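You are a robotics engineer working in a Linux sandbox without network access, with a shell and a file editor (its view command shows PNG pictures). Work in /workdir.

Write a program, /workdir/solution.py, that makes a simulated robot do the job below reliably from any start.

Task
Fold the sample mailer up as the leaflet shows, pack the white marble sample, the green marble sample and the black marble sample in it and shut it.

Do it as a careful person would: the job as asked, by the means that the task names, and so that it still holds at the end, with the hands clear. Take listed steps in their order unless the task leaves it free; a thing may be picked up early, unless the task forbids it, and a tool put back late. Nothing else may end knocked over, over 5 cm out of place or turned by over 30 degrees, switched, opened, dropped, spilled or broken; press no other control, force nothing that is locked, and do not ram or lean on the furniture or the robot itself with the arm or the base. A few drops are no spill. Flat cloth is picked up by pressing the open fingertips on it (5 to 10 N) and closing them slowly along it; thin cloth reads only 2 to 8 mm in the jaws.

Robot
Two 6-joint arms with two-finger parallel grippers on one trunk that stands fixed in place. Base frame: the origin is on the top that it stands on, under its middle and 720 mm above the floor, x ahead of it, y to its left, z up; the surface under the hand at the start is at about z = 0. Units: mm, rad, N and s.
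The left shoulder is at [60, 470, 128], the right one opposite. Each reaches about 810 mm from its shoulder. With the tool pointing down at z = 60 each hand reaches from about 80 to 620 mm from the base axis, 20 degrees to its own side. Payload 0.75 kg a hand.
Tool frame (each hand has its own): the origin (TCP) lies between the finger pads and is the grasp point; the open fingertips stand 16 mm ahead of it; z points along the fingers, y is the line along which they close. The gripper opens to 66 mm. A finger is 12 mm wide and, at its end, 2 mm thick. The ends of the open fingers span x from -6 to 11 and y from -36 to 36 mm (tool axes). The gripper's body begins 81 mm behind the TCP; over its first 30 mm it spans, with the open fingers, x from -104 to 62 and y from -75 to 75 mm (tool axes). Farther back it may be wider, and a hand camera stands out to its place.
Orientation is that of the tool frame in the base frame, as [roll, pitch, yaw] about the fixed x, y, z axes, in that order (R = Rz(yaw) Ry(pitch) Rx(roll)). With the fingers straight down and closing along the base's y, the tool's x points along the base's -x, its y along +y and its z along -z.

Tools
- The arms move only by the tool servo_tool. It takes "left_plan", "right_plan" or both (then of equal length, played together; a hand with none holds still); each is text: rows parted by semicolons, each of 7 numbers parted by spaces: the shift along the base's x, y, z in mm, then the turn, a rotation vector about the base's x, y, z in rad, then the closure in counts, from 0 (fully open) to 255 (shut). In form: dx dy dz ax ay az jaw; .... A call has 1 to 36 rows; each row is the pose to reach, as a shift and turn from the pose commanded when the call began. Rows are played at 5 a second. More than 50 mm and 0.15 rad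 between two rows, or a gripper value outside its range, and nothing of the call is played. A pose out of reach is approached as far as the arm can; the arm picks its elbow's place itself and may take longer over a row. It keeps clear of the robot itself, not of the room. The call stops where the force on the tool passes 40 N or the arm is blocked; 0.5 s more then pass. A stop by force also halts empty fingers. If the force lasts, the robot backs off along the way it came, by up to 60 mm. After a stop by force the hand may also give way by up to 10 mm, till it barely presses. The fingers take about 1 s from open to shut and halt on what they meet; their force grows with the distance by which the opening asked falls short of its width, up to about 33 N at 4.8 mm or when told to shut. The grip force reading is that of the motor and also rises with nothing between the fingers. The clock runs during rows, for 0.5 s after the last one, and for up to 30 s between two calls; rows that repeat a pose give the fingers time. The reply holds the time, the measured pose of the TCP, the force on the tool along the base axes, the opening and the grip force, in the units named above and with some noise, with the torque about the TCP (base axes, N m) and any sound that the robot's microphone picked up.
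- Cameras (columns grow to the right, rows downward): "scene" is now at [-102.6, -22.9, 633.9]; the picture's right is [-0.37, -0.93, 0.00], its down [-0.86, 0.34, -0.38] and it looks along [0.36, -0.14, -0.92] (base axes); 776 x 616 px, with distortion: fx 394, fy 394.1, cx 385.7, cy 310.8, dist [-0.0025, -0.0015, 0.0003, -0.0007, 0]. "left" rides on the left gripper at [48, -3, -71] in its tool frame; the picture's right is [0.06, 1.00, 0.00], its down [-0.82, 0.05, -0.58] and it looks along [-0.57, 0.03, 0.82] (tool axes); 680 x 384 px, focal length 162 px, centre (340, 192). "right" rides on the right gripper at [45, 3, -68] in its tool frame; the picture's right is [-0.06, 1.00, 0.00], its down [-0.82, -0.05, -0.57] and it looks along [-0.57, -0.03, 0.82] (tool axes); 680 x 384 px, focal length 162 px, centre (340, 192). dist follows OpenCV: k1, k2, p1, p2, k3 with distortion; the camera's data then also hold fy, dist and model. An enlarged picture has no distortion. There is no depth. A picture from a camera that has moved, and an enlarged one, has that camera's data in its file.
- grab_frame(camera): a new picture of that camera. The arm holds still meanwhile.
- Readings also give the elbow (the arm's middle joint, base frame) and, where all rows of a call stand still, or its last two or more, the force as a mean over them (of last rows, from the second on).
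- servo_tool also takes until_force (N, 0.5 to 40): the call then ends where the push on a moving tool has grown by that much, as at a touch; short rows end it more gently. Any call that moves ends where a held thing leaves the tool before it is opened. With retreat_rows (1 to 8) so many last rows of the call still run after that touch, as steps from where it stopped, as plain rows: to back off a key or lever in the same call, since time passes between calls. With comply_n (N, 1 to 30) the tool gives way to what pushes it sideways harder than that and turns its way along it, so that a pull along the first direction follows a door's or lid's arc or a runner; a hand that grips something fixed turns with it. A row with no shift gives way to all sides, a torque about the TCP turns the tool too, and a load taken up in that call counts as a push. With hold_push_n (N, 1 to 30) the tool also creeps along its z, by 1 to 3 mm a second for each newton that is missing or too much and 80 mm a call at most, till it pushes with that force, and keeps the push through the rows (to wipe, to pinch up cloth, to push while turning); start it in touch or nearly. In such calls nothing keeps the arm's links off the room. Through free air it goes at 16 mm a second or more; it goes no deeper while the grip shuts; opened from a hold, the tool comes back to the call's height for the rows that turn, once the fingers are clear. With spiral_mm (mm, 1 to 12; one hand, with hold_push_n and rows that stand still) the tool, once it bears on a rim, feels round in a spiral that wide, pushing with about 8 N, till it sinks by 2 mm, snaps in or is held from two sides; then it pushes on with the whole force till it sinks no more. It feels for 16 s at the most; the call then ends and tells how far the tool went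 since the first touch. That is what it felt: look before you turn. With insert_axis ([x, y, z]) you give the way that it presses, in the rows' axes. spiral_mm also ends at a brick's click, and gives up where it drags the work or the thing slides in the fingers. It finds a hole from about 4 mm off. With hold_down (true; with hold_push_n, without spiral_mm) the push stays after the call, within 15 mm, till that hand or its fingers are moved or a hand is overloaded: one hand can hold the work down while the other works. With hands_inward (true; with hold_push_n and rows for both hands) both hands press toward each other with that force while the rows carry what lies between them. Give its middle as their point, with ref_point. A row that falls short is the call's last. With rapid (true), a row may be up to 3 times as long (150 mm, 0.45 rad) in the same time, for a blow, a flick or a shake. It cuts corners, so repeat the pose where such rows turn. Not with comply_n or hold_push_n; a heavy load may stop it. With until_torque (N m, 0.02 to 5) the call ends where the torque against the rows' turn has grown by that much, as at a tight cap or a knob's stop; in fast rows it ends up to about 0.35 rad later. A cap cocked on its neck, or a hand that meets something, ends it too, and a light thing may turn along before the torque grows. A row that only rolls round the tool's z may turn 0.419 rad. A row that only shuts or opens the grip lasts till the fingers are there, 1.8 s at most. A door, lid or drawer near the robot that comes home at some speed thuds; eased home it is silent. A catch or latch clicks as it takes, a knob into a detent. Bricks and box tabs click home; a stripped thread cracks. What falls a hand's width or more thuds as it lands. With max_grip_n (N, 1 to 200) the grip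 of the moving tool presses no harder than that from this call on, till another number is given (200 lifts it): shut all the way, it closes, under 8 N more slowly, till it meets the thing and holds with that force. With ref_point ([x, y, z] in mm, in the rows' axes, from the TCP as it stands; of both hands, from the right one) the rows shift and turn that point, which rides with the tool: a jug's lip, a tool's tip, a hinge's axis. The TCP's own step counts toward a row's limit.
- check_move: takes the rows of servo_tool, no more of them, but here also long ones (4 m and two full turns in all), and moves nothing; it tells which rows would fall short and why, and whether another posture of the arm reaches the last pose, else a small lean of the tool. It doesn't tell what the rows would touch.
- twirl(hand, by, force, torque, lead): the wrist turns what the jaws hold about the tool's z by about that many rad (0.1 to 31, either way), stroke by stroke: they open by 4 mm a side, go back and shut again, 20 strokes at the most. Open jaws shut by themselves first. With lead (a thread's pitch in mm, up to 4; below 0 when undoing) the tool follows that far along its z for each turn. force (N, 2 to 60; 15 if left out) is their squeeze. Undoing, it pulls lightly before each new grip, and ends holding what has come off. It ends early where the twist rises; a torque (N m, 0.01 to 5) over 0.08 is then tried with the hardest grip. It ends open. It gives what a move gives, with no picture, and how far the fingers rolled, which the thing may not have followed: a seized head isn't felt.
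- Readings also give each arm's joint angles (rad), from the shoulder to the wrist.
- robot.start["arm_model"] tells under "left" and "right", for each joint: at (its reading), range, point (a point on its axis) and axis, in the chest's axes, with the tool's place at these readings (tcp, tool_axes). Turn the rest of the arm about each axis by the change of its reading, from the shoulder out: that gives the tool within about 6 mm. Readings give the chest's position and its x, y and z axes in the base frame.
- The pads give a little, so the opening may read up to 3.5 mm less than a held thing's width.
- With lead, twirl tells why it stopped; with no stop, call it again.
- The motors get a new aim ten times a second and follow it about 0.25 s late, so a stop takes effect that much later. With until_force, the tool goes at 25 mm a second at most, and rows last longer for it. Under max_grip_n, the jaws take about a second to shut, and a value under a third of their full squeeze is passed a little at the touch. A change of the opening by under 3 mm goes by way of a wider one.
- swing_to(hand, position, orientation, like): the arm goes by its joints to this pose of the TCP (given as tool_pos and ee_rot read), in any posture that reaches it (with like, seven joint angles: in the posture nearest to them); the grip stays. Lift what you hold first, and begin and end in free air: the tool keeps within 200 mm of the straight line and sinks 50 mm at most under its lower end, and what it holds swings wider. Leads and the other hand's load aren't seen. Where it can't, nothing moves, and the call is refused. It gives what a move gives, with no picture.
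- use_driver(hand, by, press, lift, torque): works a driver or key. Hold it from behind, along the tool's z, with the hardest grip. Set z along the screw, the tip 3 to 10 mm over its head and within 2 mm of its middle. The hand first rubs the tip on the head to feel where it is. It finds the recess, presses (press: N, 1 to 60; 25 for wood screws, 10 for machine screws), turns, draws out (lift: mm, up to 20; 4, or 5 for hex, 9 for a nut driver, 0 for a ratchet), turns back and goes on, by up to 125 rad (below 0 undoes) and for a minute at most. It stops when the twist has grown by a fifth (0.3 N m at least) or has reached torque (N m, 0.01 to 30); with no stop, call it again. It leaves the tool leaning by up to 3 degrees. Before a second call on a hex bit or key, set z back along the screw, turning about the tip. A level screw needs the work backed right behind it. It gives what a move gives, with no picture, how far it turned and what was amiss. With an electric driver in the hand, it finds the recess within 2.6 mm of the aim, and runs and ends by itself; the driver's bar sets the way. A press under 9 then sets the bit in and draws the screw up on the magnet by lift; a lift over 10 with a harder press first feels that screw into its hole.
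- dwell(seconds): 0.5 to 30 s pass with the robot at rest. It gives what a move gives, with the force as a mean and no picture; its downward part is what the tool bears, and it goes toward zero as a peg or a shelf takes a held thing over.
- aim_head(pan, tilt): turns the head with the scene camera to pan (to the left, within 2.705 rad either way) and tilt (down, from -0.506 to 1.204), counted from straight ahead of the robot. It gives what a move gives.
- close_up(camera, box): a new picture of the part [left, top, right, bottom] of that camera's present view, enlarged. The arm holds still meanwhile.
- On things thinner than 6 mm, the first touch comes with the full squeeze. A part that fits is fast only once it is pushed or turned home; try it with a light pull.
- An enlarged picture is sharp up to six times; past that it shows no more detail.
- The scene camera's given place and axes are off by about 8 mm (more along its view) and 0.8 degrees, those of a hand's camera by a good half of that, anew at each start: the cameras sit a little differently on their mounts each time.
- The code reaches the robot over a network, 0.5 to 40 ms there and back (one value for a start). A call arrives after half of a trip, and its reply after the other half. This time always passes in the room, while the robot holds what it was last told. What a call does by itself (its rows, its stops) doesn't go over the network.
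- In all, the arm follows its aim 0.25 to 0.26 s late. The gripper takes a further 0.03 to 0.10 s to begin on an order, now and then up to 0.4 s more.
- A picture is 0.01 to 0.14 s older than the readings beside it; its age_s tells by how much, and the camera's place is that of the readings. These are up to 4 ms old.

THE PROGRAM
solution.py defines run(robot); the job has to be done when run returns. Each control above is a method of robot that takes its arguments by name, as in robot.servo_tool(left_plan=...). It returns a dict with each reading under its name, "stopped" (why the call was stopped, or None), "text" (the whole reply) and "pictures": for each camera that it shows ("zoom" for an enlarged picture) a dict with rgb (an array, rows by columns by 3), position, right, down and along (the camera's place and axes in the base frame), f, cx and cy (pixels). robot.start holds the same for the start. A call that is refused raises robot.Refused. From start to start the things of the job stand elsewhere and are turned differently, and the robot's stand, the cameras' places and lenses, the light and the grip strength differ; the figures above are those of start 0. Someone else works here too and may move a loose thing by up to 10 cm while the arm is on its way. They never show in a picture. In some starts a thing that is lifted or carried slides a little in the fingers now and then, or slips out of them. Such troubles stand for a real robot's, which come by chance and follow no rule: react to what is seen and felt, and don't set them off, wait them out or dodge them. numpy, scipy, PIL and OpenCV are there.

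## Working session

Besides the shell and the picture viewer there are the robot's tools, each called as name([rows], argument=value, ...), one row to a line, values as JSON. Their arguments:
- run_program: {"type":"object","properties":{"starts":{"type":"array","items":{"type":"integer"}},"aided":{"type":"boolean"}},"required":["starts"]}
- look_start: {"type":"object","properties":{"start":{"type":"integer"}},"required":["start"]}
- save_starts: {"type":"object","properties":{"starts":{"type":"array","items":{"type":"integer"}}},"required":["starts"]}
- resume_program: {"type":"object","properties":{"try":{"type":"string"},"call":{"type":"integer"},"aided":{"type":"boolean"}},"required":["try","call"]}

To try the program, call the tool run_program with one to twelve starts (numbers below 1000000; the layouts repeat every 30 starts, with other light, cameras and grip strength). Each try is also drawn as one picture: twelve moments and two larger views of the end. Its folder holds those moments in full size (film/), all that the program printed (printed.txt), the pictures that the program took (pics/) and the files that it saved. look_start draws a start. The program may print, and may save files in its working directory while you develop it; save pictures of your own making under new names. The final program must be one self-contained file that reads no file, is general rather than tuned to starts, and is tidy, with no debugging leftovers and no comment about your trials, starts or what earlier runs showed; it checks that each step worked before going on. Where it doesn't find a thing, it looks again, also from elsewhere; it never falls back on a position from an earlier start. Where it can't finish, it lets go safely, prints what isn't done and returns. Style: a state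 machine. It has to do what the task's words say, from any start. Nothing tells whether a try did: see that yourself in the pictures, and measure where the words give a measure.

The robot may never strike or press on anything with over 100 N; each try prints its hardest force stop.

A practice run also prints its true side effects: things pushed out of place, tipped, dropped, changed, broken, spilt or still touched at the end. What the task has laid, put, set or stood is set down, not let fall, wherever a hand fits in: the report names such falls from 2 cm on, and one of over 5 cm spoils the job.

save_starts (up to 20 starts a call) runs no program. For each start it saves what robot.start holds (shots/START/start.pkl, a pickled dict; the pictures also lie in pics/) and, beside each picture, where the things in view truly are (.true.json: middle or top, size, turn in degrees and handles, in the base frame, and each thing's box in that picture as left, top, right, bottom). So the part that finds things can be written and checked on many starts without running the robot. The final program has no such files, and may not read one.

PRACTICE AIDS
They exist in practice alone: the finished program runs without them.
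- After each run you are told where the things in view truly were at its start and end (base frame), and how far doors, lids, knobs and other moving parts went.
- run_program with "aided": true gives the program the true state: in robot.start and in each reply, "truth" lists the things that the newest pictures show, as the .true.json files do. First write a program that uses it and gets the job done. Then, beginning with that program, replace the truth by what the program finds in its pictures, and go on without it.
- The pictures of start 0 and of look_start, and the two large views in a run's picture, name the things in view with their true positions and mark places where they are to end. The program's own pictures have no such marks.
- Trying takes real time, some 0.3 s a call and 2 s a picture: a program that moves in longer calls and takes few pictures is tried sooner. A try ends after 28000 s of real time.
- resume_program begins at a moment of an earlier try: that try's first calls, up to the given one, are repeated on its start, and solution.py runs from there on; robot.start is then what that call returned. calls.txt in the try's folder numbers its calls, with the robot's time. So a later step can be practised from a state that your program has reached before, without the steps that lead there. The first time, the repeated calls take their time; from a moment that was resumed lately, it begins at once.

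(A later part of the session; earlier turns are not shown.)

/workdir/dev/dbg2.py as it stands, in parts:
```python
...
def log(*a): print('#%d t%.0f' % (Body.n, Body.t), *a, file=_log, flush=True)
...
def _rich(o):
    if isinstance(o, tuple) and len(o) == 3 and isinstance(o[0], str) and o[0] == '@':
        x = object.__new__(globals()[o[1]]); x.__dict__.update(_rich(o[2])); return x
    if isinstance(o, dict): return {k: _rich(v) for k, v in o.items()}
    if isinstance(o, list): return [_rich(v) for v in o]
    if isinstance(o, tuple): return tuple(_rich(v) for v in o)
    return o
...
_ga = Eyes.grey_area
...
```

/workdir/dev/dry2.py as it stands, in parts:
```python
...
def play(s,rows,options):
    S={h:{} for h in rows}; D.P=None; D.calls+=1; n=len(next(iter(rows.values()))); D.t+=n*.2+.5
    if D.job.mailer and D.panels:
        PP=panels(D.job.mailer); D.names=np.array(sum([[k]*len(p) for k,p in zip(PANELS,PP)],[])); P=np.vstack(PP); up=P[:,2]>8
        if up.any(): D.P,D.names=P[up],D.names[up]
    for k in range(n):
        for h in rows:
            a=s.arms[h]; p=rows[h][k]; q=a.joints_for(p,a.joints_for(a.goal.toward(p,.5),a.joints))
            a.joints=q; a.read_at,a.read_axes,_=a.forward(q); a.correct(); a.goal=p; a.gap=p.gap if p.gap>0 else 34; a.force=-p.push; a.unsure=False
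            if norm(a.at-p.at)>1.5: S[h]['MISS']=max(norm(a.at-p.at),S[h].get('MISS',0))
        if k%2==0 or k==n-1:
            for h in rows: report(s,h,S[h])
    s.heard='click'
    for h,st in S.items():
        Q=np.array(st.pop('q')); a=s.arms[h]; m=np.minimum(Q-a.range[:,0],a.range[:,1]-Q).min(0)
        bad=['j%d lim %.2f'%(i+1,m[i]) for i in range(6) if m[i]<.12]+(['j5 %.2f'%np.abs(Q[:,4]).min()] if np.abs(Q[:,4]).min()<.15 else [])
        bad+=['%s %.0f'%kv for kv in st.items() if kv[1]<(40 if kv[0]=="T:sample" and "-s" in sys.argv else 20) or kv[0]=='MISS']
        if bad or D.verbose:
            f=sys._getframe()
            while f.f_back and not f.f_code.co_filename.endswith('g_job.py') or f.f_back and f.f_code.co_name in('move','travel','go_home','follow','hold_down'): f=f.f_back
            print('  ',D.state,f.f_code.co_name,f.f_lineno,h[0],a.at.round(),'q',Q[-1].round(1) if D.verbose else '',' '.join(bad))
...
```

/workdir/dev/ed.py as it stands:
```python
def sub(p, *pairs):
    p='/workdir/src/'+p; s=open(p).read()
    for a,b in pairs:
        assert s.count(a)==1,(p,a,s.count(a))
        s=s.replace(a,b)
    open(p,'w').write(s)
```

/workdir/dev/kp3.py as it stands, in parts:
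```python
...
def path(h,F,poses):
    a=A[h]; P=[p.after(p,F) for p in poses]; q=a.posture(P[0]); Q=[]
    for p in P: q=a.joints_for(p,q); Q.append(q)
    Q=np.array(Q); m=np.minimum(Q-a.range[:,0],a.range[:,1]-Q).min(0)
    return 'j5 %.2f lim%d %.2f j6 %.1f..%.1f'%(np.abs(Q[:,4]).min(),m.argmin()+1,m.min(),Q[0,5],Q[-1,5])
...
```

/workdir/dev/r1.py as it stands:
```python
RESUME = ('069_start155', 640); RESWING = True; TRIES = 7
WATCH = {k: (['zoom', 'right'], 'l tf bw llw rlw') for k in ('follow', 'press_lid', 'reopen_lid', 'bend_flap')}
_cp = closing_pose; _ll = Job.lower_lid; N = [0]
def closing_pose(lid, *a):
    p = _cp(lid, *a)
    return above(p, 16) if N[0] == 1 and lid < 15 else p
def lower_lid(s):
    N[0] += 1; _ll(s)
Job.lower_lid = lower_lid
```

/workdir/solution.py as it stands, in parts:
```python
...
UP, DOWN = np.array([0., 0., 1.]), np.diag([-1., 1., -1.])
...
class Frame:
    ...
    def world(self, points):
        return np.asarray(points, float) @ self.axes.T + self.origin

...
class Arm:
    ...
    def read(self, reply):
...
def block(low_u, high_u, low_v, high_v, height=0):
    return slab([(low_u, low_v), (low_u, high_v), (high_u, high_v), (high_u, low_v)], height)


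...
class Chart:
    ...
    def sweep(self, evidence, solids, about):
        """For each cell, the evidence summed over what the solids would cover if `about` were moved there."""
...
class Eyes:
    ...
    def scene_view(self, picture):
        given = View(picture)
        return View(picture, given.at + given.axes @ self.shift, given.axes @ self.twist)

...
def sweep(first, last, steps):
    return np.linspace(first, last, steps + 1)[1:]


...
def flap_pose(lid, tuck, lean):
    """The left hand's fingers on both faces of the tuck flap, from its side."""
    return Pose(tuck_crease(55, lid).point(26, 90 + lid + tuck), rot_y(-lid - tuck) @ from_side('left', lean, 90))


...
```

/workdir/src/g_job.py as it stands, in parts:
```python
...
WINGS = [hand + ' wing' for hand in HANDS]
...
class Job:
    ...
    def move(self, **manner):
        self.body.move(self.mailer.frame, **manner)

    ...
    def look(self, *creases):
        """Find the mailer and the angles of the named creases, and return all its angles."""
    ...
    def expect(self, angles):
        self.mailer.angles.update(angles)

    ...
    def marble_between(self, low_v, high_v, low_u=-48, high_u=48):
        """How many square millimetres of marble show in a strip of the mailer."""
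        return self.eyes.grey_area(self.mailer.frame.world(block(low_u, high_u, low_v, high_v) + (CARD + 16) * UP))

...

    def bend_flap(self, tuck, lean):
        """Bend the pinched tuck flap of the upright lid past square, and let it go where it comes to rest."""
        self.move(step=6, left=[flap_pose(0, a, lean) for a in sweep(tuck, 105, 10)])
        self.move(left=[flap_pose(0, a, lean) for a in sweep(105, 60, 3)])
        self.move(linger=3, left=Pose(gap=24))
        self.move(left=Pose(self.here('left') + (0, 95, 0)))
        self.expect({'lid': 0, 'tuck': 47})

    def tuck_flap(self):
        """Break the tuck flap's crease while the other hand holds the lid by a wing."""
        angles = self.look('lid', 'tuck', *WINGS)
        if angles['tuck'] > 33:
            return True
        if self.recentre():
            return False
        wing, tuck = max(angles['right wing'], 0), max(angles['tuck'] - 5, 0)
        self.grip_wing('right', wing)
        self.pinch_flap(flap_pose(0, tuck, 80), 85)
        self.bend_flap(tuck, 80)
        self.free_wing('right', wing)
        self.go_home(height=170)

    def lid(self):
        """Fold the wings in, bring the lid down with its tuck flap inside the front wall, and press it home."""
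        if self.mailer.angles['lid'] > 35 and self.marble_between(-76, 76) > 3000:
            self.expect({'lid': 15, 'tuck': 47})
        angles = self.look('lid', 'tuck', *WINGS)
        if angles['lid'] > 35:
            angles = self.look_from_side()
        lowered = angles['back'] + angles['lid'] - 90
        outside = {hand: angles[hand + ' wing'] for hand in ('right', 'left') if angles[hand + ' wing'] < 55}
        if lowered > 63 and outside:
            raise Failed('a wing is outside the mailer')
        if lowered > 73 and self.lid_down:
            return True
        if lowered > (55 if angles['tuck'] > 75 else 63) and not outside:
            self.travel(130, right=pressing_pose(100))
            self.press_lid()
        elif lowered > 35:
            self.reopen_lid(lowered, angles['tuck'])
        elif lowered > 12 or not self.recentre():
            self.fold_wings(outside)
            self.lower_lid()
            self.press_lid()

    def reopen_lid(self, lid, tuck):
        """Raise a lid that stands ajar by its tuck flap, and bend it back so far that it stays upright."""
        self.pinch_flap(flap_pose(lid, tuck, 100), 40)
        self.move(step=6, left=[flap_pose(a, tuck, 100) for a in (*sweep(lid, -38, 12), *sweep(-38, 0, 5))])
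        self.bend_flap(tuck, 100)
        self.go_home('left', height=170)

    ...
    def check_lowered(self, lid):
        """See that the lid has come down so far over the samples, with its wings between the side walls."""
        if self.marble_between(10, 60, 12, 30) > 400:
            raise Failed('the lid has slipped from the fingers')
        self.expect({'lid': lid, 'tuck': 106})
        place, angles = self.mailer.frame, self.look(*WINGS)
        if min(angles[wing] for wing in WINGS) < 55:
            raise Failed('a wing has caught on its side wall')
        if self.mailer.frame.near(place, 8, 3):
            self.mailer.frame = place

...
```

```bash
cd /workdir && cat runs/076_start155/log.txt | cut -c1-130; grep -n "lower_lid" runs/076_start155/trace.txt | grep "| l" | cut -c1-150 | tail -12
```

```text
#642 t1070 STATE lid cpu 0
#643 t1070   look (227.0 -4.0 0.9) bare 0 l=-7 t=97 lw=-3 rw=-3
#643 t1070      true (223.0 -6.0 0.0) lwt=80 rlw=1
#675 t1146    w follow 1891 l=0 tf=79 bw=85 llw=167 rlw=100 | r F[1. 2. 2.] g42.4
#681 t1160    w follow 1891 l=68 tf=52 llw=99 rlw=100 | r F[-1. -0.  2.] g44.6
#682 t1160   grey 0
#683 t1160   look (266.4 0.7 3.7) bare 0 lw=100 rw=106
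#683 t1160      true (262.0 -2.0 3.0) fw=89 l=68 lfe=90 liw=99 llw=99 lwt=80 riw=98 rlw=100 row=90 rwt=81 tf=52
#686 t1164    w follow 1891 l=84 tf=52 llw=99 rlw=100 | r F[1. 1. 3.] g46.2
#690 t1168    w press_lid 1921 l=87 tf=54 llw=99 rlw=100 | r F[-2.  1.  3.] g65.5
#694 t1178    w press_lid 1924 l=72 tf=58 llw=99 rlw=100 | r F[-1. -1. -1.] g65.6
#697 t1179    w press_lid 1925 l=53 tf=52 llw=99 rlw=100 | r F[2. 3. 1.] g65.8
#698 t1184 STATE lid cpu 3
#699 t1184   grey 1942
#700 t1184   look (312.5 12.9 13.4) bare 273 l=36 t=5 lw=74 rw=98
#700 t1184      true (309.0 10.0 13.0) lfe=90 liw=99 llw=99 low=90 lwt=80
#702 t1190   look (314.7 12.2 14.0) bare 0 l=49 t=50
#702 t1190      true (309.0 10.0 13.0) bw=86 fw=89 l=53 lfe=90 liw=99 llw=99 low=90 lwt=80 tf=52
#711 t1215    w reopen_lid 1853 l=9 tf=49 bw=83 llw=99 rlw=100 | l F[ 3. -3. -2.] g1.7
#714 t1218    w bend_flap 1807 l=26 tf=83 bw=83 llw=104 rlw=100 | l F[-1.  0. -3.] g1.8
#717 t1220    w bend_flap 1808 l=22 tf=44 bw=83 llw=99 rlw=100 | l F[ 1. -0. -0.] g1.7
#720 t1222    w bend_flap 1809 l=17 tf=45 bw=83 llw=99 rlw=100 | l F[ 2. -2. -2.] g23.8
#723 t1223    w bend_flap 1810 l=6 tf=48 bw=83 llw=99 | l F[ 2. -1. -2.] g23.7
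#724 t1228 STATE lid cpu 5
#725 t1228   look (345.0 22.9 14.7) bare 0 l=-4 t=51 lw=89 rw=101
#725 t1228      true (342.0 19.0 14.0) lbe=90 lfe=90 llw=99 low=90 lwt=80
#733 t1248 STATE lid cpu 6
#734 t1248   look (231.2 -0.1 0.2) bare 0 l=-6 t=47 lw=100 rw=100
#734 t1248      true (227.0 -3.0 -1.0) lbe=89 lfe=90 llw=99 low=90 lwt=80
#750 t1285    w follow 1891 l=8 tf=93 bw=83 llw=171 rlw=100 | r F[4. 1. 4.] g42.2
#759 t1303    w follow 1891 l=58 tf=104 bw=83 llw=101 rlw=100 | r F[-2. -0.  4.] g44.7
#760 t1303   grey 0
#761 t1303   look (227.1 -0.7 1.0) bare 27 lw=93 rw=95
#761 t1303      true (224.0 -3.0 0.0) bw=83 fw=89 l=58 lbe=89 liw=99 llw=101 low=90 lwt=80 rlw=100 rwt=81 tf=104
#764 t1307    w follow 1891 l=82 tf=101 bw=84 llw=101 rlw=100 | r F[-1.  0.  3.] g48.5
#770 t1316    w press_lid 1921 l=98 tf=81 llw=101 rlw=100 | r F[ 1. -4. 14.] g65.9
#774 t1326    w press_lid 1924 l=98 tf=81 llw=101 rlw=100 | r F[ 0.  0. -2.] g65.8
#777 t1328    w press_lid 1925 l=98 tf=81 bw=84 llw=101 rlw=100 | r F[-0.  4.  0.] g65.8
#778 t1332 STATE lid cpu 9
#779 t1332   grey 2034
#780 t1332   look (228.9 -1.2 1.4) bare 22 l=31 t=87 lw=91 rw=105
#780 t1332      true (225.0 -4.0 0.0) lbe=90 liw=99 low=90 lwt=80
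#796 t1372    w follow 1891 l=98 tf=81 bw=84 llw=101 rlw=100 | r F[3. 5. 1.] g42.6
#806 t1390    w follow 1891 l=98 tf=81 bw=84 llw=101 rlw=100 | r F[1. 4. 2.] g45.1
#807 t1390   grey 376
#808 t1390   look (228.3 -1.4 1.6) bare 0 lw=96 rw=94
#808 t1390      true (224.0 -4.0 1.0) bw=84 fw=88 l=98 lbe=90 liw=99 llw=101 low=90 lwt=80 rlw=100 rwt=81 tf=81
#811 t1394    w follow 1891 l=98 tf=81 bw=84 llw=101 rlw=100 | r F[ 1. -1.  4.] g46.5
#817 t1402    w press_lid 1921 l=98 tf=81 llw=101 rlw=100 | r F[-1. -4. 13.] g65.6
#821 t1412    w press_lid 1924 l=98 tf=81 llw=101 rlw=100 | r F[-0.  1. -2.] g66.2
#824 t1414    w press_lid 1925 l=98 tf=81 bw=85 llw=101 rlw=100 | r F[1. 2. 1.] g66.2
#825 t1418 STATE lid cpu 11
#826 t1418   grey 2014
#827 t1418   look (231.7 -0.2 1.5) bare 0 l=76 t=-1 lw=80 rw=107
#827 t1418      true (224.0 -3.0 1.0) lbe=90 liw=99 low=90 lwt=80
#829 t1424   look (231.8 -1.4 0.4) bare 0 l=98 t=46
#829 t1424      true (224.0 -3.0 1.0) bw=85 fw=88 l=98 lbe=90 lfe=90 liw=99 llw=101 low=90 lwt=80 tf=81
#830 t1429 END cpu 12
#830 t1429      true (224.0 -3.0 1.0) lbe=90 liw=99 low=90 lwt=80
#830 t1429 [('(230.0 -50.0 2.0)', 11.0, 0, (np.float64(5.0), np.float64(-47.0))), ('(228.0 40.0 -180.0)', 11.0, 0, (np.float64(5.0
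113:#756 t1299 lower_lid:1905<lid:1847 | l [60.6 15.  42. ] e[ 1.1  1.  -1.5] F[1. 1. 0.] g0.0
122:#765 t1309 lower_lid:1912<lid:1847 | l [114.3  52.6  87.9] e[ 1.3  1.9 -1. ] F[-5.  3.  0.] g0.0
123:#766 t1313 lower_lid:1913<lid:1847 | l [ -0.2 400.1 200. ] e[-0.3  0.8  0.1] F[ 1. -1.  1.] g0.0
153:#797 t1374 free_lid:1882<lower_lid:1899<lid:1847 | l [ 48.  66. 118.] e[-0.2 -0.   0.2] F[ 2. -3. -1.] g43.9
154:#798 t1376 free_lid:1883<lower_lid:1899<lid:1847 | l [ 48. 135. 118.] e[ 0.1 -0.7  0.1] F[ 1. -2. -0.] g43.9
155:#799 t1377 lower_lid:1903<lid:1847 | l [130. 135. 118.] e[-0.5  0.3 -0.6] F[-3.  1. -0.] g43.9
156:#800 t1383 lower_lid:1904<lid:1847 | l [87.4 33.8 64.9] e[-0.6  0.7 -1.1] F[-3.  3.  2.] g0.0
157:#801 t1383 lower_lid:1904<lid:1847 | l [87.4 33.8 64.9] e[ 0.5 -0.1  1.1] F[ 1. -2. -2.] g0.0
158:#802 t1384 lower_lid:1904<lid:1847 | l [87.4 33.8 64.9] e[ 0.1 -0.5  1. ] F[ 3. -2. -1.] g0.0
159:#803 t1386 lower_lid:1905<lid:1847 | l [60.6 15.  42. ] e[ 4.7  2.  -1. ] F[ 3. -1.  1.] g0.0
168:#812 t1395 lower_lid:1912<lid:1847 | l [114.3  52.6  87.9] e[0.6 1.7 1. ] F[ 0. -0. -1.] g0.0
169:#813 t1398 lower_lid:1913<lid:1847 | l [ 10.8 401.1 200. ] e[ 0.2 -0.3 -0.5] F[ 1. -1.  2.] g0.0
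```

```bash
cd /workdir/dev && cat > /tmp/e7.py <<'EOF'
from ed import sub
sub('g_job.py',
('''    def bend_flap(self, tuck, lean):
        """Bend the pinched tuck flap of the upright lid past square, and let it go where it comes to rest."""
        self.move(step=6, left=[flap_pose(0, a, lean) for a in sweep(tuck, 105, 10)])
        self.move(left=[flap_pose(0, a, lean) for a in sweep(105, 60, 3)])
''','''    def bend_flap(self, first, last, lean):
        """Bend the pinched tuck flap of the upright lid, and let it go where it comes to rest."""
        self.move(step=6, left=[flap_pose(0, a, lean) for a in sweep(first, last, 10)])
        self.move(left=[flap_pose(0, a, lean) for a in sweep(last, 60, 3)])
'''),
("self.bend_flap(tuck, 80)","self.bend_flap(tuck, 105, 80)"),
("self.bend_flap(tuck, 100)","self.bend_flap(tuck, 88, 100)"),
('''        if self.mailer.angles['lid'] > 35 and self.marble_between(-76, 76) > 3000:
            self.expect({'lid': 15, 'tuck': 47})
        angles = self.look('lid', 'tuck', *WINGS)
        if angles['lid'] > 35:
''','''        covered = 'lid' in self.worked and self.marble_between(-76, 76) < 4000
        if self.mailer.angles['lid'] > 35 and not covered:
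            self.expect({'lid': 15, 'tuck': 47})
        angles = self.look('lid', 'tuck', *WINGS)
        if covered or angles['lid'] > 35:
'''))
EOF
PYTHONPATH=. python3 /tmp/e7.py; cd ..; ./mk dbg2.py r1.py; cat > /tmp/m3.py <<'EOF'
import glob,json,sys,os,re
os.chdir('/tmp')
exec(open('/workdir/solution.py').read().split('\nRESUME = (')[0])
for d in sorted(sum([glob.glob('/workdir/runs/%s_start*'%a) for a in sys.argv[1:]],[])):
    if not os.path.exists(d+'/log.txt'): continue
    L=open(d+'/log.txt').read(); m=re.findall(r'#(\d+) t\d+ STATE lid',L); c=re.findall(r'#(\d+) t\d+ \S*check_wings\S* close_up',open(d+'/trace.txt').read())
    if len(m)<2 or not c: continue
    job=_rich(pickle.load(open(d+'/mark_%s.pkl'%m[0],'rb'))[1]); F=job.mailer.frame
    pics=[f for f in sorted(glob.glob(d+'/pics/*.png'),key=lambda f:int(f.split('/')[-1].split('_')[0])) if not f.split('/')[-1].startswith('000')]
    P=dict(zip([int(l.split()[0]) for l in open(d+'/calls.txt') if 'close_up' in l or 'grab_frame' in l],pics)); out=[]
    for n,B in ((int(c[0]),block(12,30,10,60)),(int(m[0])+1,block(-48,48,-76,76)),(int(m[1])+1,block(-48,48,-76,76))):
        f=P.get(n) or P.get(n+1) or P.get(n-1)
        if not f or 'zoom' not in f: out.append('?'); continue
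        p=json.load(open(f[:-4]+'.json')); p['rgb']=cv2.imread(f)[:,:,::-1].copy(); p.setdefault('f',p.get('fx'))
        job.eyes.close_view=lambda *a:job.eyes.scene_view(p); out.append('%.0f'%_ga(job.eyes,F.world(B+19*UP)))
    print(d[-3:],*out,end='; ')
EOF
python3 /tmp/m3.py 063 065 066 069
```

```text
100 0 8131 1809; 101 0 7866 0; 102 0 7990 1888; 107 79 7976 1753; 119 0 7895 1804; t93 0 7958 1647; t94 18 8044 1649; t95 0 7949 1863; t96 0 8138 1852; t97 0 7961 1796; t98 0 7985 1726; t99 0 8015 1768; 120 0 8012 1843; 121 0 7976 1847; 122 0 7972 1820; 123 0 7981 1854; 124 0 7994 1755; 128 0 7916 1847; 131 0 8017 1838; 133 0 8055 1861; 134 0 7997 1881; 135 0 7938 1854; 137 0 8010 1861; 130 0 8197 1845; 132 0 7996 1926; 136 0 7922 1863; 140 0 7855 1854; 142 0 7857 1798; 143 0 7956 1816; 144 0 7990 1897; 145 0 7708 1840; 146 0 7922 1816; 147 0 7970 1811; 149 0 8064 1809; 155 403 8003 ?; 
```

```bash
cd /workdir && sed -i 's/for n,B in (.*):$/for n,B in ((int(c[0]),block(6,24,15,60)),(int(c[0]),block(9,26,15,60)),(int(c[0]),block(2,22,15,60))):/' /tmp/m3.py && python3 /tmp/m3.py 063 065 066 069
```

```text
100 0 0 0; 101 0 0 0; 102 0 0 0; 107 0 0 0; 119 0 0 0; t93 0 0 0; t94 0 0 0; t95 0 0 0; t96 0 0 0; t97 0 0 0; t98 0 0 0; t99 0 0 0; 120 0 0 0; 121 0 0 0; 122 0 0 0; 123 0 0 0; 124 0 0 0; 128 0 0 0; 131 0 0 0; 133 0 0 0; 134 0 0 0; 135 0 0 0; 137 0 0 0; 130 0 0 0; 132 0 0 0; 136 0 0 0; 140 0 0 0; 142 0 0 0; 143 0 0 0; 144 0 0 0; 145 0 0 0; 146 0 0 0; 147 0 0 0; 149 0 0 0; 155 587 479 740; 
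```

```bash
cd /workdir/dev && cat > /tmp/e8.py <<'EOF'
from ed import sub
sub('g_job.py',("self.marble_between(10, 60, 12, 30) > 400","self.marble_between(15, 60, 4, 22) > 300"))
EOF
PYTHONPATH=. python3 /tmp/e8.py; python3 dry2.py 1 11 2>&1 | tail -12 | cut -c1-150; cd ..; ./mk; awk 'length>120' solution.py; python3 -m pyflakes solution.py 2>&1 | head; sed -n '/def pinch_flap/,/def fold_wings/p' src/g_job.py
```

```text
start 11
   clear_table pick 167 l [354. -48.   7.] q  leaflet 16
   clear_table pick 169 l [354. -48.  11.] q  leaflet 16
   ears bend_ear 414 r [ 330. -129.   29.] q  leaflet 3
   ears bend_ear 415 r [330. -94.  29.] q  leaflet 2
   ears bend_ear 418 r [266. -45.  29.] q  leaflet 11
   side_walls lock_side 538 r [220. -60.  21.] q  hand 17
   side_walls lock_side 541 r [220. -65.  20.] q  hand 19
   side_walls lock_side 538 l [220. 100.  21.] q  hand 17
   side_walls lock_side 541 l [220. 105.  20.] q  hand 19
   pack pick 167 l [ 52. 262.   7.] q  T:sample 18
   pack pick 169 l [ 52. 262.  11.] q  T:sample 18
python3.13: No module named pyflakes
    def pinch_flap(self, pose, aside):
        self.travel(190, left=Pose(pose.at + (0, aside, 0), pose.axes, 50))
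        self.move(step=15, left=pose)
        self.move(linger=4, left=Pose(gap=SHUT))
        self.check_pinch('left', 'tuck flap')

    def bend_flap(self, first, last, lean):
        """Bend the pinched tuck flap of the upright lid, and let it go where it comes to rest."""
        self.move(step=6, left=[flap_pose(0, a, lean) for a in sweep(first, last, 10)])
        self.move(left=[flap_pose(0, a, lean) for a in sweep(last, 60, 3)])
        self.move(linger=3, left=Pose(gap=24))
        self.move(left=Pose(self.here('left') + (0, 95, 0)))
        self.expect({'lid': 0, 'tuck': 47})

    def tuck_flap(self):
        """Break the tuck flap's crease while the other hand holds the lid by a wing."""
        angles = self.look('lid', 'tuck', *WINGS)
        if angles['tuck'] > 33:
            return True
        if self.recentre():
            return False
        wing, tuck = max(angles['right wing'], 0), max(angles['tuck'] - 5, 0)
        self.grip_wing('right', wing)
        self.pinch_flap(flap_pose(0, tuck, 80), 85)
        self.bend_flap(tuck, 105, 80)
        self.free_wing('right', wing)
        self.go_home(height=170)

    def lid(self):
        """Fold the wings in, bring the lid down with its tuck flap inside the front wall, and press it home."""
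        covered = 'lid' in self.worked and self.marble_between(-76, 76) < 4000
        if self.mailer.angles['lid'] > 35 and not covered:
            self.expect({'lid': 15, 'tuck': 47})
        angles = self.look('lid', 'tuck', *WINGS)
        if covered or angles['lid'] > 35:
            angles = self.look_from_side()
        lowered = angles['back'] + angles['lid'] - 90
        outside = {hand: angles[hand + ' wing'] for hand in ('right', 'left') if angles[hand + ' wing'] < 55}
        if lowered > 63 and outside:
            raise Failed('a wing is outside the mailer')
        if lowered > 73 and self.lid_down:
            return True
        if lowered > (55 if angles['tuck'] > 75 else 63) and not outside:
            self.travel(130, right=pressing_pose(100))
            self.press_lid()
        elif lowered > 35:
            self.reopen_lid(lowered, angles['tuck'])
        elif lowered > 12 or not self.recentre():
            self.fold_wings(outside)
            self.lower_lid()
            self.press_lid()

    def reopen_lid(self, lid, tuck):
        """Raise a lid that stands ajar by its tuck flap, and bend it back so far that it stays upright."""
        self.pinch_flap(flap_pose(lid, tuck, 100), 40)
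        self.move(step=6, left=[flap_pose(a, tuck, 100) for a in (*sweep(lid, -38, 12), *sweep(-38, 0, 5))])
        self.bend_flap(tuck, 88, 100)
        self.go_home('left', height=170)

    def fold_wings(self, outside):
```

run_program(starts=[181,182,183,188,190,191,192,193,195,196,197,200], aided=false)

```text
start 181: the program ran to its end; ended at 1315 s after 770 calls; force stops 0; side effects: none; picture: runs/077_start181/film.png
truly, at the start (base frame, mm): sample mailer middle [74.0, -260.0, 2.0], turned -85.0 degrees; marble sample middle [231.0, 52.0, 8.0], turned 55.0 degrees; sample mailer inside top [78.0, -260.0, 3.0], turned -85.0 degrees; marble sample middle [269.0, -78.0, 8.0], turned -172.0 degrees; marble sample middle [369.0, 60.0, 8.0], turned -118.0 degrees; tumbler barrel middle [415.0, 425.0, 50.0], turned -90.0 degrees; sample mailer right lid wing middle [252.0, -344.0, 2.0], turned to 0.0 degrees (shut 90.0, open 0.0); thumb nut middle [395.0, 315.0, 8.0], turned 90.0 degrees; sample mailer tuck flap middle [323.0, -239.0, 2.0], turned to -0.0 degrees (shut 90.0, open 0.0); barrel lid middle [295.0, 315.0, 13.0], turned -90.0 degrees; sample mailer lid middle [243.0, -246.0, 2.0], turned to -0.0 degrees (shut 90.0, open 0.0); sample mailer right back ear middle [167.0, -363.0, 2.0], turned to 0.0 degrees (shut 90.0, open 0.0); tumbler frame middle [365.0, 663.0, 48.0], turned -90.0 degrees; leaflet middle [629.0, 640.0, 133.0], turned -90.0 degrees; sample mailer back wall middle [160.0, -253.0, 2.0], turned to -0.0 degrees (shut 90.0, open 0.0); sample mailer left lid wing middle [236.0, -148.0, 2.0], turned to 0.0 degrees (shut 90.0, open 0.0)
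truly, at the end (base frame, mm): sample mailer middle [213.0, -8.0, 2.0], turned -85.0 degrees; sample mailer inside top [217.0, -8.0, 3.0], turned -85.0 degrees; barrel lid middle [295.0, 315.0, 13.0], turned -90.0 degrees; tumbler barrel middle [415.0, 425.0, 50.0], turned -90.0 degrees; bearing block middle [240.0, 585.0, 14.0], turned -93.0 degrees; thumb nut middle [395.0, 315.0, 8.0], turned 90.0 degrees; bearing block middle [240.0, 645.0, 14.0], turned -80.0 degrees; sample mailer left wall top middle [206.0, 77.0, 60.0], turned to 79.9 degrees (shut 90.0, open 0.0); bearing block middle [240.0, 705.0, 14.0], turned -98.0 degrees; sample mailer left outer wall middle [206.0, 80.0, 31.0], turned to 89.6 degrees (shut 90.0, open 0.0); tumbler frame middle [365.0, 663.0, 48.0], turned -90.0 degrees; sample mailer left inner wall middle [206.0, 73.0, 32.0], turned to 99.3 degrees (shut 90.0, open 0.0); sample mailer left front ear middle [174.0, 74.0, 30.0], turned to 89.5 degrees (shut 90.0, open 0.0); sample mailer left lid wing middle [209.0, 66.0, 36.0], turned to 98.2 degrees (shut 90.0, open 0.0); sample mailer right wall top middle [220.0, -93.0, 60.0], turned to 82.8 degrees (shut 90.0, open 0.0); sample mailer right outer wall middle [221.0, -96.0, 31.0], turned to 89.5 degrees (shut 90.0, open 0.0)
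truly, parts that move: sample mailer right lid wing turns from 90 (shut) to 0 (open) degrees: 0 at the start, -3.2 to 165.4 on the way, 99 at the end; sample mailer tuck flap turns from 90 (shut) to 0 (open) degrees: -0 at the start, -7.2 to 114.3 on the way, 86.6 at the end; sample mailer lid turns from 90 (shut) to 0 (open) degrees: -0 at the start, -0.2 to 92.8 on the way, 92.7 at the end; sample mailer right back ear turns from 90 (shut) to 0 (open) degrees: 0 at the start, -25.3 to 131.1 on the way, 89.5 at the end; sample mailer back wall turns from 90 (shut) to 0 (open) degrees: -0 at the start, -0.1 to 147.1 on the way, 89.7 at the end; sample mailer left lid wing turns from 90 (shut) to 0 (open) degrees: 0 at the start, -2.3 to 168.1 on the way, 98.2 at the end; sample mailer right outer wall turns from 90 (shut) to 0 (open) degrees: -0 at the start, -0.2 to 89.9 on the way, 89.5 at the end; sample mailer left back ear turns from 90 (shut) to 0 (open) degrees: 0 at the start, -25.3 to 125 on the way, 89.5 at the end
The mailer is folded, packed and shut.

start 182: the program ran to its end; ended at 1316 s after 771 calls; force stops 3, the hardest at 40 N; side effects: none; picture: runs/077_start182/film.png
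truly, at the start (base frame, mm): sample mailer middle [72.0, -255.0, 2.0], turned -96.0 degrees; marble sample middle [472.0, 5.0, 8.0], turned -123.0 degrees; sample mailer inside top [76.0, -256.0, 3.0], turned -96.0 degrees; marble sample middle [234.0, 56.0, 8.0], turned 136.0 degrees; marble sample middle [126.0, 25.0, 8.0], turned -139.0 degrees; sample mailer left lid wing middle [252.0, -176.0, 2.0], turned to 0.0 degrees (shut 90.0, open 0.0); sample mailer left back ear middle [168.0, -155.0, 2.0], turned to 0.0 degrees (shut 90.0, open 0.0); sample mailer left inner wall middle [92.0, -74.0, 2.0], turned to 0.0 degrees (shut 90.0, open 0.0); sample mailer left wall top middle [88.0, -106.0, 2.0], turned to 0.0 degrees (shut 90.0, open 0.0); sample mailer tuck flap middle [321.0, -282.0, 2.0], turned to -0.0 degrees (shut 90.0, open 0.0); sample mailer right lid wing middle [231.0, -371.0, 2.0], turned to 0.0 degrees (shut 90.0, open 0.0); sample mailer left outer wall middle [85.0, -138.0, 2.0], turned to -0.0 degrees (shut 90.0, open 0.0); sample mailer lid middle [241.0, -273.0, 2.0], turned to -0.0 degrees (shut 90.0, open 0.0); leaflet middle [519.0, -279.0, 133.0], turned -100.0 degrees; sample mailer right back ear middle [144.0, -373.0, 2.0], turned to 0.0 degrees (shut 90.0, open 0.0); sample mailer back wall middle [158.0, -264.0, 2.0], turned to -0.0 degrees (shut 90.0, open 0.0)
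truly, at the end (base frame, mm): sample mailer middle [237.0, -4.0, 2.0], turned -85.0 degrees; sample mailer inside top [241.0, -3.0, 3.0], turned -85.0 degrees; barrel lid middle [295.0, 315.0, 13.0], turned -90.0 degrees; tumbler barrel middle [415.0, 425.0, 50.0], turned -90.0 degrees; bearing block middle [240.0, 585.0, 14.0], turned -93.0 degrees; thumb nut middle [395.0, 315.0, 8.0], turned 90.0 degrees; bearing block middle [240.0, 645.0, 14.0], turned -80.0 degrees; leaflet middle [519.0, -279.0, 133.0], turned -100.0 degrees; sample mailer left wall top middle [230.0, 81.0, 60.0], turned to 80.9 degrees (shut 90.0, open 0.0); sample mailer left outer wall middle [230.0, 85.0, 31.0], turned to 89.6 degrees (shut 90.0, open 0.0); sample mailer left inner wall middle [231.0, 77.0, 32.0], turned to 98.3 degrees (shut 90.0, open 0.0); bearing block middle [240.0, 705.0, 14.0], turned -98.0 degrees; sample mailer left front ear middle [198.0, 79.0, 30.0], turned to 89.5 degrees (shut 90.0, open 0.0); sample mailer left lid wing middle [233.0, 69.0, 36.0], turned to 100.2 degrees (shut 90.0, open 0.0); tumbler frame middle [365.0, 663.0, 48.0], turned -90.0 degrees; sample mailer right wall top middle [244.0, -89.0, 60.0], turned to 82.0 degrees (shut 90.0, open 0.0)
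truly, parts that move: sample mailer left lid wing turns from 90 (shut) to 0 (open) degrees: 0 at the start, -4.4 to 168.9 on the way, 100.2 at the end; sample mailer left back ear turns from 90 (shut) to 0 (open) degrees: 0 at the start, -23.3 to 129.5 on the way, 89.5 at the end; sample mailer left inner wall turns from 90 (shut) to 0 (open) degrees: 0 at the start, 0 to 109.7 on the way, 98.3 at the end; sample mailer left wall top turns from 90 (shut) to 0 (open) degrees: 0 at the start, -0.3 to 93 on the way, 80.9 at the end; sample mailer tuck flap turns from 90 (shut) to 0 (open) degrees: -0 at the start, -7.7 to 114.3 on the way, 87.2 at the end; sample mailer right lid wing turns from 90 (shut) to 0 (open) degrees: 0 at the start, -3.2 to 166.3 on the way, 99.3 at the end; sample mailer left outer wall turns from 90 (shut) to 0 (open) degrees: -0 at the start, -0 to 90.4 on the way, 89.6 at the end; sample mailer lid turns from 90 (shut) to 0 (open) degrees: -0 at the start, -0.4 to 92.3 on the way, 92.2 at the end
The mailer is folded, packed and shut.

start 183: the program ran to its end; ended at 1209 s after 709 calls; force stops 0; side effects: none; picture: runs/077_start183/film.png
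truly, at the start (base frame, mm): sample mailer middle [63.0, -210.0, 2.0], turned -76.0 degrees; marble sample middle [270.0, 44.0, 8.0], turned 75.0 degrees; sample mailer inside top [67.0, -209.0, 3.0], turned -76.0 degrees; marble sample middle [388.0, -59.0, 8.0], turned -134.0 degrees; marble sample middle [352.0, 62.0, 8.0], turned 178.0 degrees; sample mailer left lid wing middle [205.0, -74.0, 2.0], turned to 0.0 degrees (shut 90.0, open 0.0); sample mailer tuck flap middle [305.0, -150.0, 2.0], turned to -0.0 degrees (shut 90.0, open 0.0); sample mailer lid middle [228.0, -170.0, 2.0], turned to -0.0 degrees (shut 90.0, open 0.0); leaflet middle [607.0, -271.0, 133.0], turned -94.0 degrees; sample mailer left back ear middle [119.0, -83.0, 2.0], turned to 0.0 degrees (shut 90.0, open 0.0); sample mailer back wall middle [146.0, -190.0, 2.0], turned to -0.0 degrees (shut 90.0, open 0.0); sample mailer right lid wing middle [252.0, -265.0, 2.0], turned to 0.0 degrees (shut 90.0, open 0.0); sample mailer left wall top middle [27.0, -64.0, 2.0], turned to 0.0 degrees (shut 90.0, open 0.0); sample mailer left inner wall middle [20.0, -34.0, 2.0], turned to 0.0 degrees (shut 90.0, open 0.0); sample mailer left outer wall middle [35.0, -96.0, 2.0], turned to -0.0 degrees (shut 90.0, open 0.0); barrel lid middle [295.0, 315.0, 13.0], turned -90.0 degrees
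truly, at the end (base frame, mm): sample mailer middle [207.0, -3.0, 2.0], turned -89.0 degrees; sample mailer inside top [211.0, -3.0, 3.0], turned -89.0 degrees; barrel lid middle [295.0, 315.0, 13.0], turned -90.0 degrees; tumbler barrel middle [415.0, 425.0, 50.0], turned -90.0 degrees; bearing block middle [240.0, 585.0, 14.0], turned -93.0 degrees; thumb nut middle [395.0, 315.0, 8.0], turned 90.0 degrees; bearing block middle [240.0, 645.0, 14.0], turned -80.0 degrees; sample mailer left wall top middle [206.0, 82.0, 60.0], turned to 80.4 degrees (shut 90.0, open 0.0); sample mailer left outer wall middle [206.0, 85.0, 31.0], turned to 89.6 degrees (shut 90.0, open 0.0); bearing block middle [240.0, 705.0, 14.0], turned -98.0 degrees; sample mailer left inner wall middle [206.0, 78.0, 32.0], turned to 98.8 degrees (shut 90.0, open 0.0); tumbler frame middle [365.0, 663.0, 48.0], turned -90.0 degrees; sample mailer left lid wing middle [209.0, 69.0, 36.0], turned to 101.3 degrees (shut 90.0, open 0.0); sample mailer right wall top middle [208.0, -89.0, 60.0], turned to 82.5 degrees (shut 90.0, open 0.0); leaflet middle [607.0, -271.0, 133.0], turned -94.0 degrees; sample mailer right outer wall middle [208.0, -92.0, 31.0], turned to 89.5 degrees (shut 90.0, open 0.0)
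truly, parts that move: sample mailer left lid wing turns from 90 (shut) to 0 (open) degrees: 0 at the start, -3.9 to 171.4 on the way, 101.3 at the end; sample mailer tuck flap turns from 90 (shut) to 0 (open) degrees: -0 at the start, -7 to 110.7 on the way, 85.5 at the end; sample mailer lid turns from 90 (shut) to 0 (open) degrees: -0 at the start, -0.2 to 93.8 on the way, 93.7 at the end; sample mailer left back ear turns from 90 (shut) to 0 (open) degrees: 0 at the start, -16.2 to 132.6 on the way, 89.5 at the end; sample mailer back wall turns from 90 (shut) to 0 (open) degrees: -0 at the start, -0 to 143.7 on the way, 88.7 at the end; sample mailer right lid wing turns from 90 (shut) to 0 (open) degrees: 0 at the start, -3.6 to 166.8 on the way, 98.7 at the end; sample mailer left wall top turns from 90 (shut) to 0 (open) degrees: 0 at the start, -0.3 to 91.6 on the way, 80.4 at the end; sample mailer left inner wall turns from 90 (shut) to 0 (open) degrees: 0 at the start, 0 to 110.2 on the way, 98.8 at the end
The mailer is folded, packed and shut.

start 188: the program ran to its end; ended at 1248 s after 720 calls; force stops 0; side effects: none; picture: runs/077_start188/film.png
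truly, at the start (base frame, mm): sample mailer middle [200.0, -262.0, 2.0], turned -85.0 degrees; marble sample middle [264.0, -31.0, 8.0], turned 39.0 degrees; sample mailer inside top [204.0, -261.0, 3.0], turned -85.0 degrees; marble sample middle [401.0, -93.0, 8.0], turned -7.0 degrees; marble sample middle [259.0, 165.0, 8.0], turned -79.0 degrees; sample mailer left inner wall middle [185.0, -80.0, 2.0], turned to 0.0 degrees (shut 90.0, open 0.0); sample mailer right lid wing middle [378.0, -345.0, 2.0], turned to 0.0 degrees (shut 90.0, open 0.0); sample mailer left back ear middle [274.0, -145.0, 2.0], turned to 0.0 degrees (shut 90.0, open 0.0); sample mailer right back ear middle [293.0, -364.0, 2.0], turned to 0.0 degrees (shut 90.0, open 0.0); sample mailer left wall top middle [187.0, -112.0, 2.0], turned to 0.0 degrees (shut 90.0, open 0.0); sample mailer left lid wing middle [361.0, -150.0, 2.0], turned to 0.0 degrees (shut 90.0, open 0.0); sample mailer left outer wall middle [190.0, -144.0, 2.0], turned to -0.0 degrees (shut 90.0, open 0.0); sample mailer lid middle [369.0, -248.0, 2.0], turned to -0.0 degrees (shut 90.0, open 0.0); sample mailer back wall middle [285.0, -254.0, 2.0], turned to -0.0 degrees (shut 90.0, open 0.0); sample mailer tuck flap middle [448.0, -241.0, 2.0], turned to -0.0 degrees (shut 90.0, open 0.0); sample mailer right outer wall middle [209.0, -379.0, 2.0], turned to -0.0 degrees (shut 90.0, open 0.0)
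truly, at the end (base frame, mm): sample mailer middle [210.0, -8.0, 2.0], turned -86.0 degrees; sample mailer inside top [214.0, -7.0, 3.0], turned -86.0 degrees; barrel lid middle [295.0, 315.0, 13.0], turned -90.0 degrees; tumbler barrel middle [415.0, 425.0, 50.0], turned -90.0 degrees; bearing block middle [240.0, 585.0, 14.0], turned -93.0 degrees; thumb nut middle [395.0, 315.0, 8.0], turned 90.0 degrees; bearing block middle [240.0, 645.0, 14.0], turned -80.0 degrees; sample mailer left wall top middle [205.0, 77.0, 60.0], turned to 80.1 degrees (shut 90.0, open 0.0); sample mailer left outer wall middle [204.0, 81.0, 31.0], turned to 89.6 degrees (shut 90.0, open 0.0); sample mailer left inner wall middle [205.0, 73.0, 32.0], turned to 99.1 degrees (shut 90.0, open 0.0); bearing block middle [240.0, 705.0, 14.0], turned -98.0 degrees; sample mailer left front ear middle [172.0, 75.0, 30.0], turned to 89.5 degrees (shut 90.0, open 0.0); sample mailer left lid wing middle [209.0, 66.0, 36.0], turned to 99.1 degrees (shut 90.0, open 0.0); tumbler frame middle [365.0, 663.0, 48.0], turned -90.0 degrees; sample mailer right wall top middle [216.0, -93.0, 60.0], turned to 82.9 degrees (shut 90.0, open 0.0); sample mailer right outer wall middle [216.0, -96.0, 31.0], turned to 89.5 degrees (shut 90.0, open 0.0)
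truly, parts that move: sample mailer left inner wall turns from 90 (shut) to 0 (open) degrees: 0 at the start, 0 to 110.6 on the way, 99.1 at the end; sample mailer right lid wing turns from 90 (shut) to 0 (open) degrees: 0 at the start, -3.1 to 167 on the way, 99.7 at the end; sample mailer left back ear turns from 90 (shut) to 0 (open) degrees: 0 at the start, -24.1 to 129.1 on the way, 89.5 at the end; sample mailer right back ear turns from 90 (shut) to 0 (open) degrees: 0 at the start, -24.1 to 133.8 on the way, 89.5 at the end; sample mailer left wall top turns from 90 (shut) to 0 (open) degrees: 0 at the start, -0.2 to 92.9 on the way, 80.1 at the end; sample mailer left lid wing turns from 90 (shut) to 0 (open) degrees: 0 at the start, -4.9 to 166.4 on the way, 99.1 at the end; sample mailer left outer wall turns from 90 (shut) to 0 (open) degrees: -0 at the start, -0 to 90 on the way, 89.6 at the end; sample mailer lid turns from 90 (shut) to 0 (open) degrees: -0 at the start, -0.6 to 94.4 on the way, 94.4 at the end
The mailer is folded, packed and shut.

start 190: the program ran to its end; ended at 1194 s after 697 calls; force stops 0; side effects: none; picture: runs/077_start190/film.png
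truly, at the start (base frame, mm): sample mailer middle [133.0, -282.0, 2.0], turned -85.0 degrees; marble sample middle [186.0, -36.0, 8.0], turned -23.0 degrees; sample mailer inside top [137.0, -281.0, 3.0], turned -85.0 degrees; marble sample middle [299.0, 44.0, 8.0], turned 48.0 degrees; marble sample middle [145.0, 108.0, 8.0], turned -71.0 degrees; tumbler barrel middle [415.0, 425.0, 50.0], turned -90.0 degrees; thumb nut middle [395.0, 315.0, 8.0], turned 90.0 degrees; barrel lid middle [295.0, 315.0, 13.0], turned -90.0 degrees; tumbler frame middle [365.0, 663.0, 48.0], turned -90.0 degrees; leaflet middle [628.0, 640.0, 133.0], turned -90.0 degrees; sample mailer right back ear middle [226.0, -384.0, 2.0], turned to 0.0 degrees (shut 90.0, open 0.0); sample mailer right lid wing middle [310.0, -366.0, 2.0], turned to 0.0 degrees (shut 90.0, open 0.0); sample mailer back wall middle [218.0, -275.0, 2.0], turned to -0.0 degrees (shut 90.0, open 0.0); sample mailer lid middle [302.0, -268.0, 2.0], turned to -0.0 degrees (shut 90.0, open 0.0); sample mailer right outer wall middle [142.0, -399.0, 2.0], turned to -0.0 degrees (shut 90.0, open 0.0); sample mailer tuck flap middle [381.0, -261.0, 2.0], turned to -0.0 degrees (shut 90.0, open 0.0)
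truly, at the end (base frame, mm): sample mailer middle [216.0, 3.0, 2.0], turned -88.0 degrees; sample mailer inside top [220.0, 3.0, 3.0], turned -88.0 degrees; barrel lid middle [295.0, 315.0, 13.0], turned -90.0 degrees; tumbler barrel middle [415.0, 425.0, 50.0], turned -90.0 degrees; bearing block middle [240.0, 585.0, 14.0], turned -93.0 degrees; thumb nut middle [395.0, 315.0, 8.0], turned 90.0 degrees; bearing block middle [240.0, 645.0, 14.0], turned -80.0 degrees; sample mailer left wall top middle [213.0, 88.0, 60.0], turned to 80.4 degrees (shut 90.0, open 0.0); leaflet middle [561.0, -265.0, 133.0], turned -79.0 degrees; sample mailer left outer wall middle [213.0, 91.0, 31.0], turned to 89.6 degrees (shut 90.0, open 0.0); bearing block middle [240.0, 705.0, 14.0], turned -98.0 degrees; sample mailer left inner wall middle [214.0, 84.0, 32.0], turned to 98.8 degrees (shut 90.0, open 0.0); sample mailer left front ear middle [181.0, 87.0, 30.0], turned to 89.5 degrees (shut 90.0, open 0.0); sample mailer left lid wing middle [216.0, 77.0, 36.0], turned to 98.7 degrees (shut 90.0, open 0.0); tumbler frame middle [365.0, 663.0, 48.0], turned -90.0 degrees; sample mailer right wall top middle [218.0, -82.0, 60.0], turned to 80.7 degrees (shut 90.0, open 0.0)
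truly, parts that move: sample mailer right back ear turns from 90 (shut) to 0 (open) degrees: 0 at the start, -18.3 to 130.5 on the way, 89.5 at the end; sample mailer right lid wing turns from 90 (shut) to 0 (open) degrees: 0 at the start, -2.7 to 165.3 on the way, 98.3 at the end; sample mailer back wall turns from 90 (shut) to 0 (open) degrees: -0 at the start, -0 to 144.5 on the way, 89.7 at the end; sample mailer lid turns from 90 (shut) to 0 (open) degrees: -0 at the start, -0.1 to 92.7 on the way, 92.7 at the end; sample mailer right outer wall turns from 90 (shut) to 0 (open) degrees: -0 at the start, -0.1 to 90.4 on the way, 89.6 at the end; sample mailer tuck flap turns from 90 (shut) to 0 (open) degrees: -0 at the start, -8.5 to 114.4 on the way, 86.7 at the end; sample mailer right wall top turns from 90 (shut) to 0 (open) degrees: 0 at the start, -0.3 to 98 on the way, 80.7 at the end; sample mailer left lid wing turns from 90 (shut) to 0 (open) degrees: 0 at the start, -3.5 to 168.2 on the way, 98.7 at the end
The mailer is folded, packed and shut.

start 191: the program ran to its end; ended at 1297 s after 768 calls; force stops 0; side effects: none; picture: runs/077_start191/film.png
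truly, at the start (base frame, mm): sample mailer middle [98.0, -298.0, 2.0], turned -86.0 degrees; marble sample middle [264.0, -32.0, 8.0], turned 88.0 degrees; sample mailer inside top [102.0, -298.0, 3.0], turned -86.0 degrees; marble sample middle [328.0, 62.0, 8.0], turned -142.0 degrees; marble sample middle [353.0, -52.0, 8.0], turned 77.0 degrees; sample mailer right lid wing middle [275.0, -385.0, 2.0], turned to 0.0 degrees (shut 90.0, open 0.0); sample mailer left lid wing middle [262.0, -189.0, 2.0], turned to 0.0 degrees (shut 90.0, open 0.0); leaflet middle [498.0, -245.0, 133.0], turned -89.0 degrees; sample mailer tuck flap middle [347.0, -282.0, 2.0], turned to -0.0 degrees (shut 90.0, open 0.0); sample mailer lid middle [267.0, -287.0, 2.0], turned to -0.0 degrees (shut 90.0, open 0.0); sample mailer left back ear middle [175.0, -183.0, 2.0], turned to 0.0 degrees (shut 90.0, open 0.0); sample mailer right back ear middle [190.0, -402.0, 2.0], turned to 0.0 degrees (shut 90.0, open 0.0); sample mailer left inner wall middle [86.0, -117.0, 2.0], turned to 0.0 degrees (shut 90.0, open 0.0); sample mailer back wall middle [184.0, -292.0, 2.0], turned to -0.0 degrees (shut 90.0, open 0.0); sample mailer left wall top middle [88.0, -149.0, 2.0], turned to 0.0 degrees (shut 90.0, open 0.0); sample mailer left outer wall middle [91.0, -181.0, 2.0], turned to -0.0 degrees (shut 90.0, open 0.0)
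truly, at the end (base frame, mm): sample mailer middle [196.0, 6.0, 2.0], turned -89.0 degrees; sample mailer inside top [200.0, 6.0, 3.0], turned -89.0 degrees; barrel lid middle [295.0, 315.0, 13.0], turned -90.0 degrees; tumbler barrel middle [415.0, 425.0, 50.0], turned -90.0 degrees; bearing block middle [240.0, 585.0, 14.0], turned -93.0 degrees; thumb nut middle [395.0, 315.0, 8.0], turned 90.0 degrees; leaflet middle [499.0, -246.0, 133.0], turned -89.0 degrees; bearing block middle [240.0, 645.0, 14.0], turned -80.0 degrees; sample mailer left wall top middle [194.0, 91.0, 60.0], turned to 80.0 degrees (shut 90.0, open 0.0); sample mailer left outer wall middle [194.0, 94.0, 31.0], turned to 89.6 degrees (shut 90.0, open 0.0); sample mailer left inner wall middle [194.0, 87.0, 32.0], turned to 99.2 degrees (shut 90.0, open 0.0); bearing block middle [240.0, 705.0, 14.0], turned -98.0 degrees; sample mailer left lid wing middle [197.0, 79.0, 36.0], turned to 100.2 degrees (shut 90.0, open 0.0); tumbler frame middle [365.0, 663.0, 48.0], turned -90.0 degrees; sample mailer right wall top middle [198.0, -79.0, 60.0], turned to 79.8 degrees (shut 90.0, open 0.0); sample mailer right outer wall middle [198.0, -83.0, 31.0], turned to 89.6 degrees (shut 90.0, open 0.0)
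truly, parts that move: sample mailer right lid wing turns from 90 (shut) to 0 (open) degrees: 0 at the start, -1.9 to 167.9 on the way, 97.8 at the end; sample mailer left lid wing turns from 90 (shut) to 0 (open) degrees: 0 at the start, -3.7 to 168.4 on the way, 100.2 at the end; sample mailer tuck flap turns from 90 (shut) to 0 (open) degrees: -0 at the start, -6 to 112.7 on the way, 85.5 at the end; sample mailer lid turns from 90 (shut) to 0 (open) degrees: -0 at the start, -0.4 to 93.8 on the way, 93.8 at the end; sample mailer left back ear turns from 90 (shut) to 0 (open) degrees: 0 at the start, -6.7 to 125.9 on the way, 89.5 at the end; sample mailer right back ear turns from 90 (shut) to 0 (open) degrees: 0 at the start, -6.7 to 131.6 on the way, 89.5 at the end; sample mailer left inner wall turns from 90 (shut) to 0 (open) degrees: 0 at the start, 0 to 109.6 on the way, 99.2 at the end; sample mailer back wall turns from 90 (shut) to 0 (open) degrees: -0 at the start, -0.1 to 139.2 on the way, 88.6 at the end
The mailer is folded, packed and shut.

start 192: the program ran to its end; ended at 1416 s after 809 calls; force stops 0; side effects: none; picture: runs/077_start192/film.png
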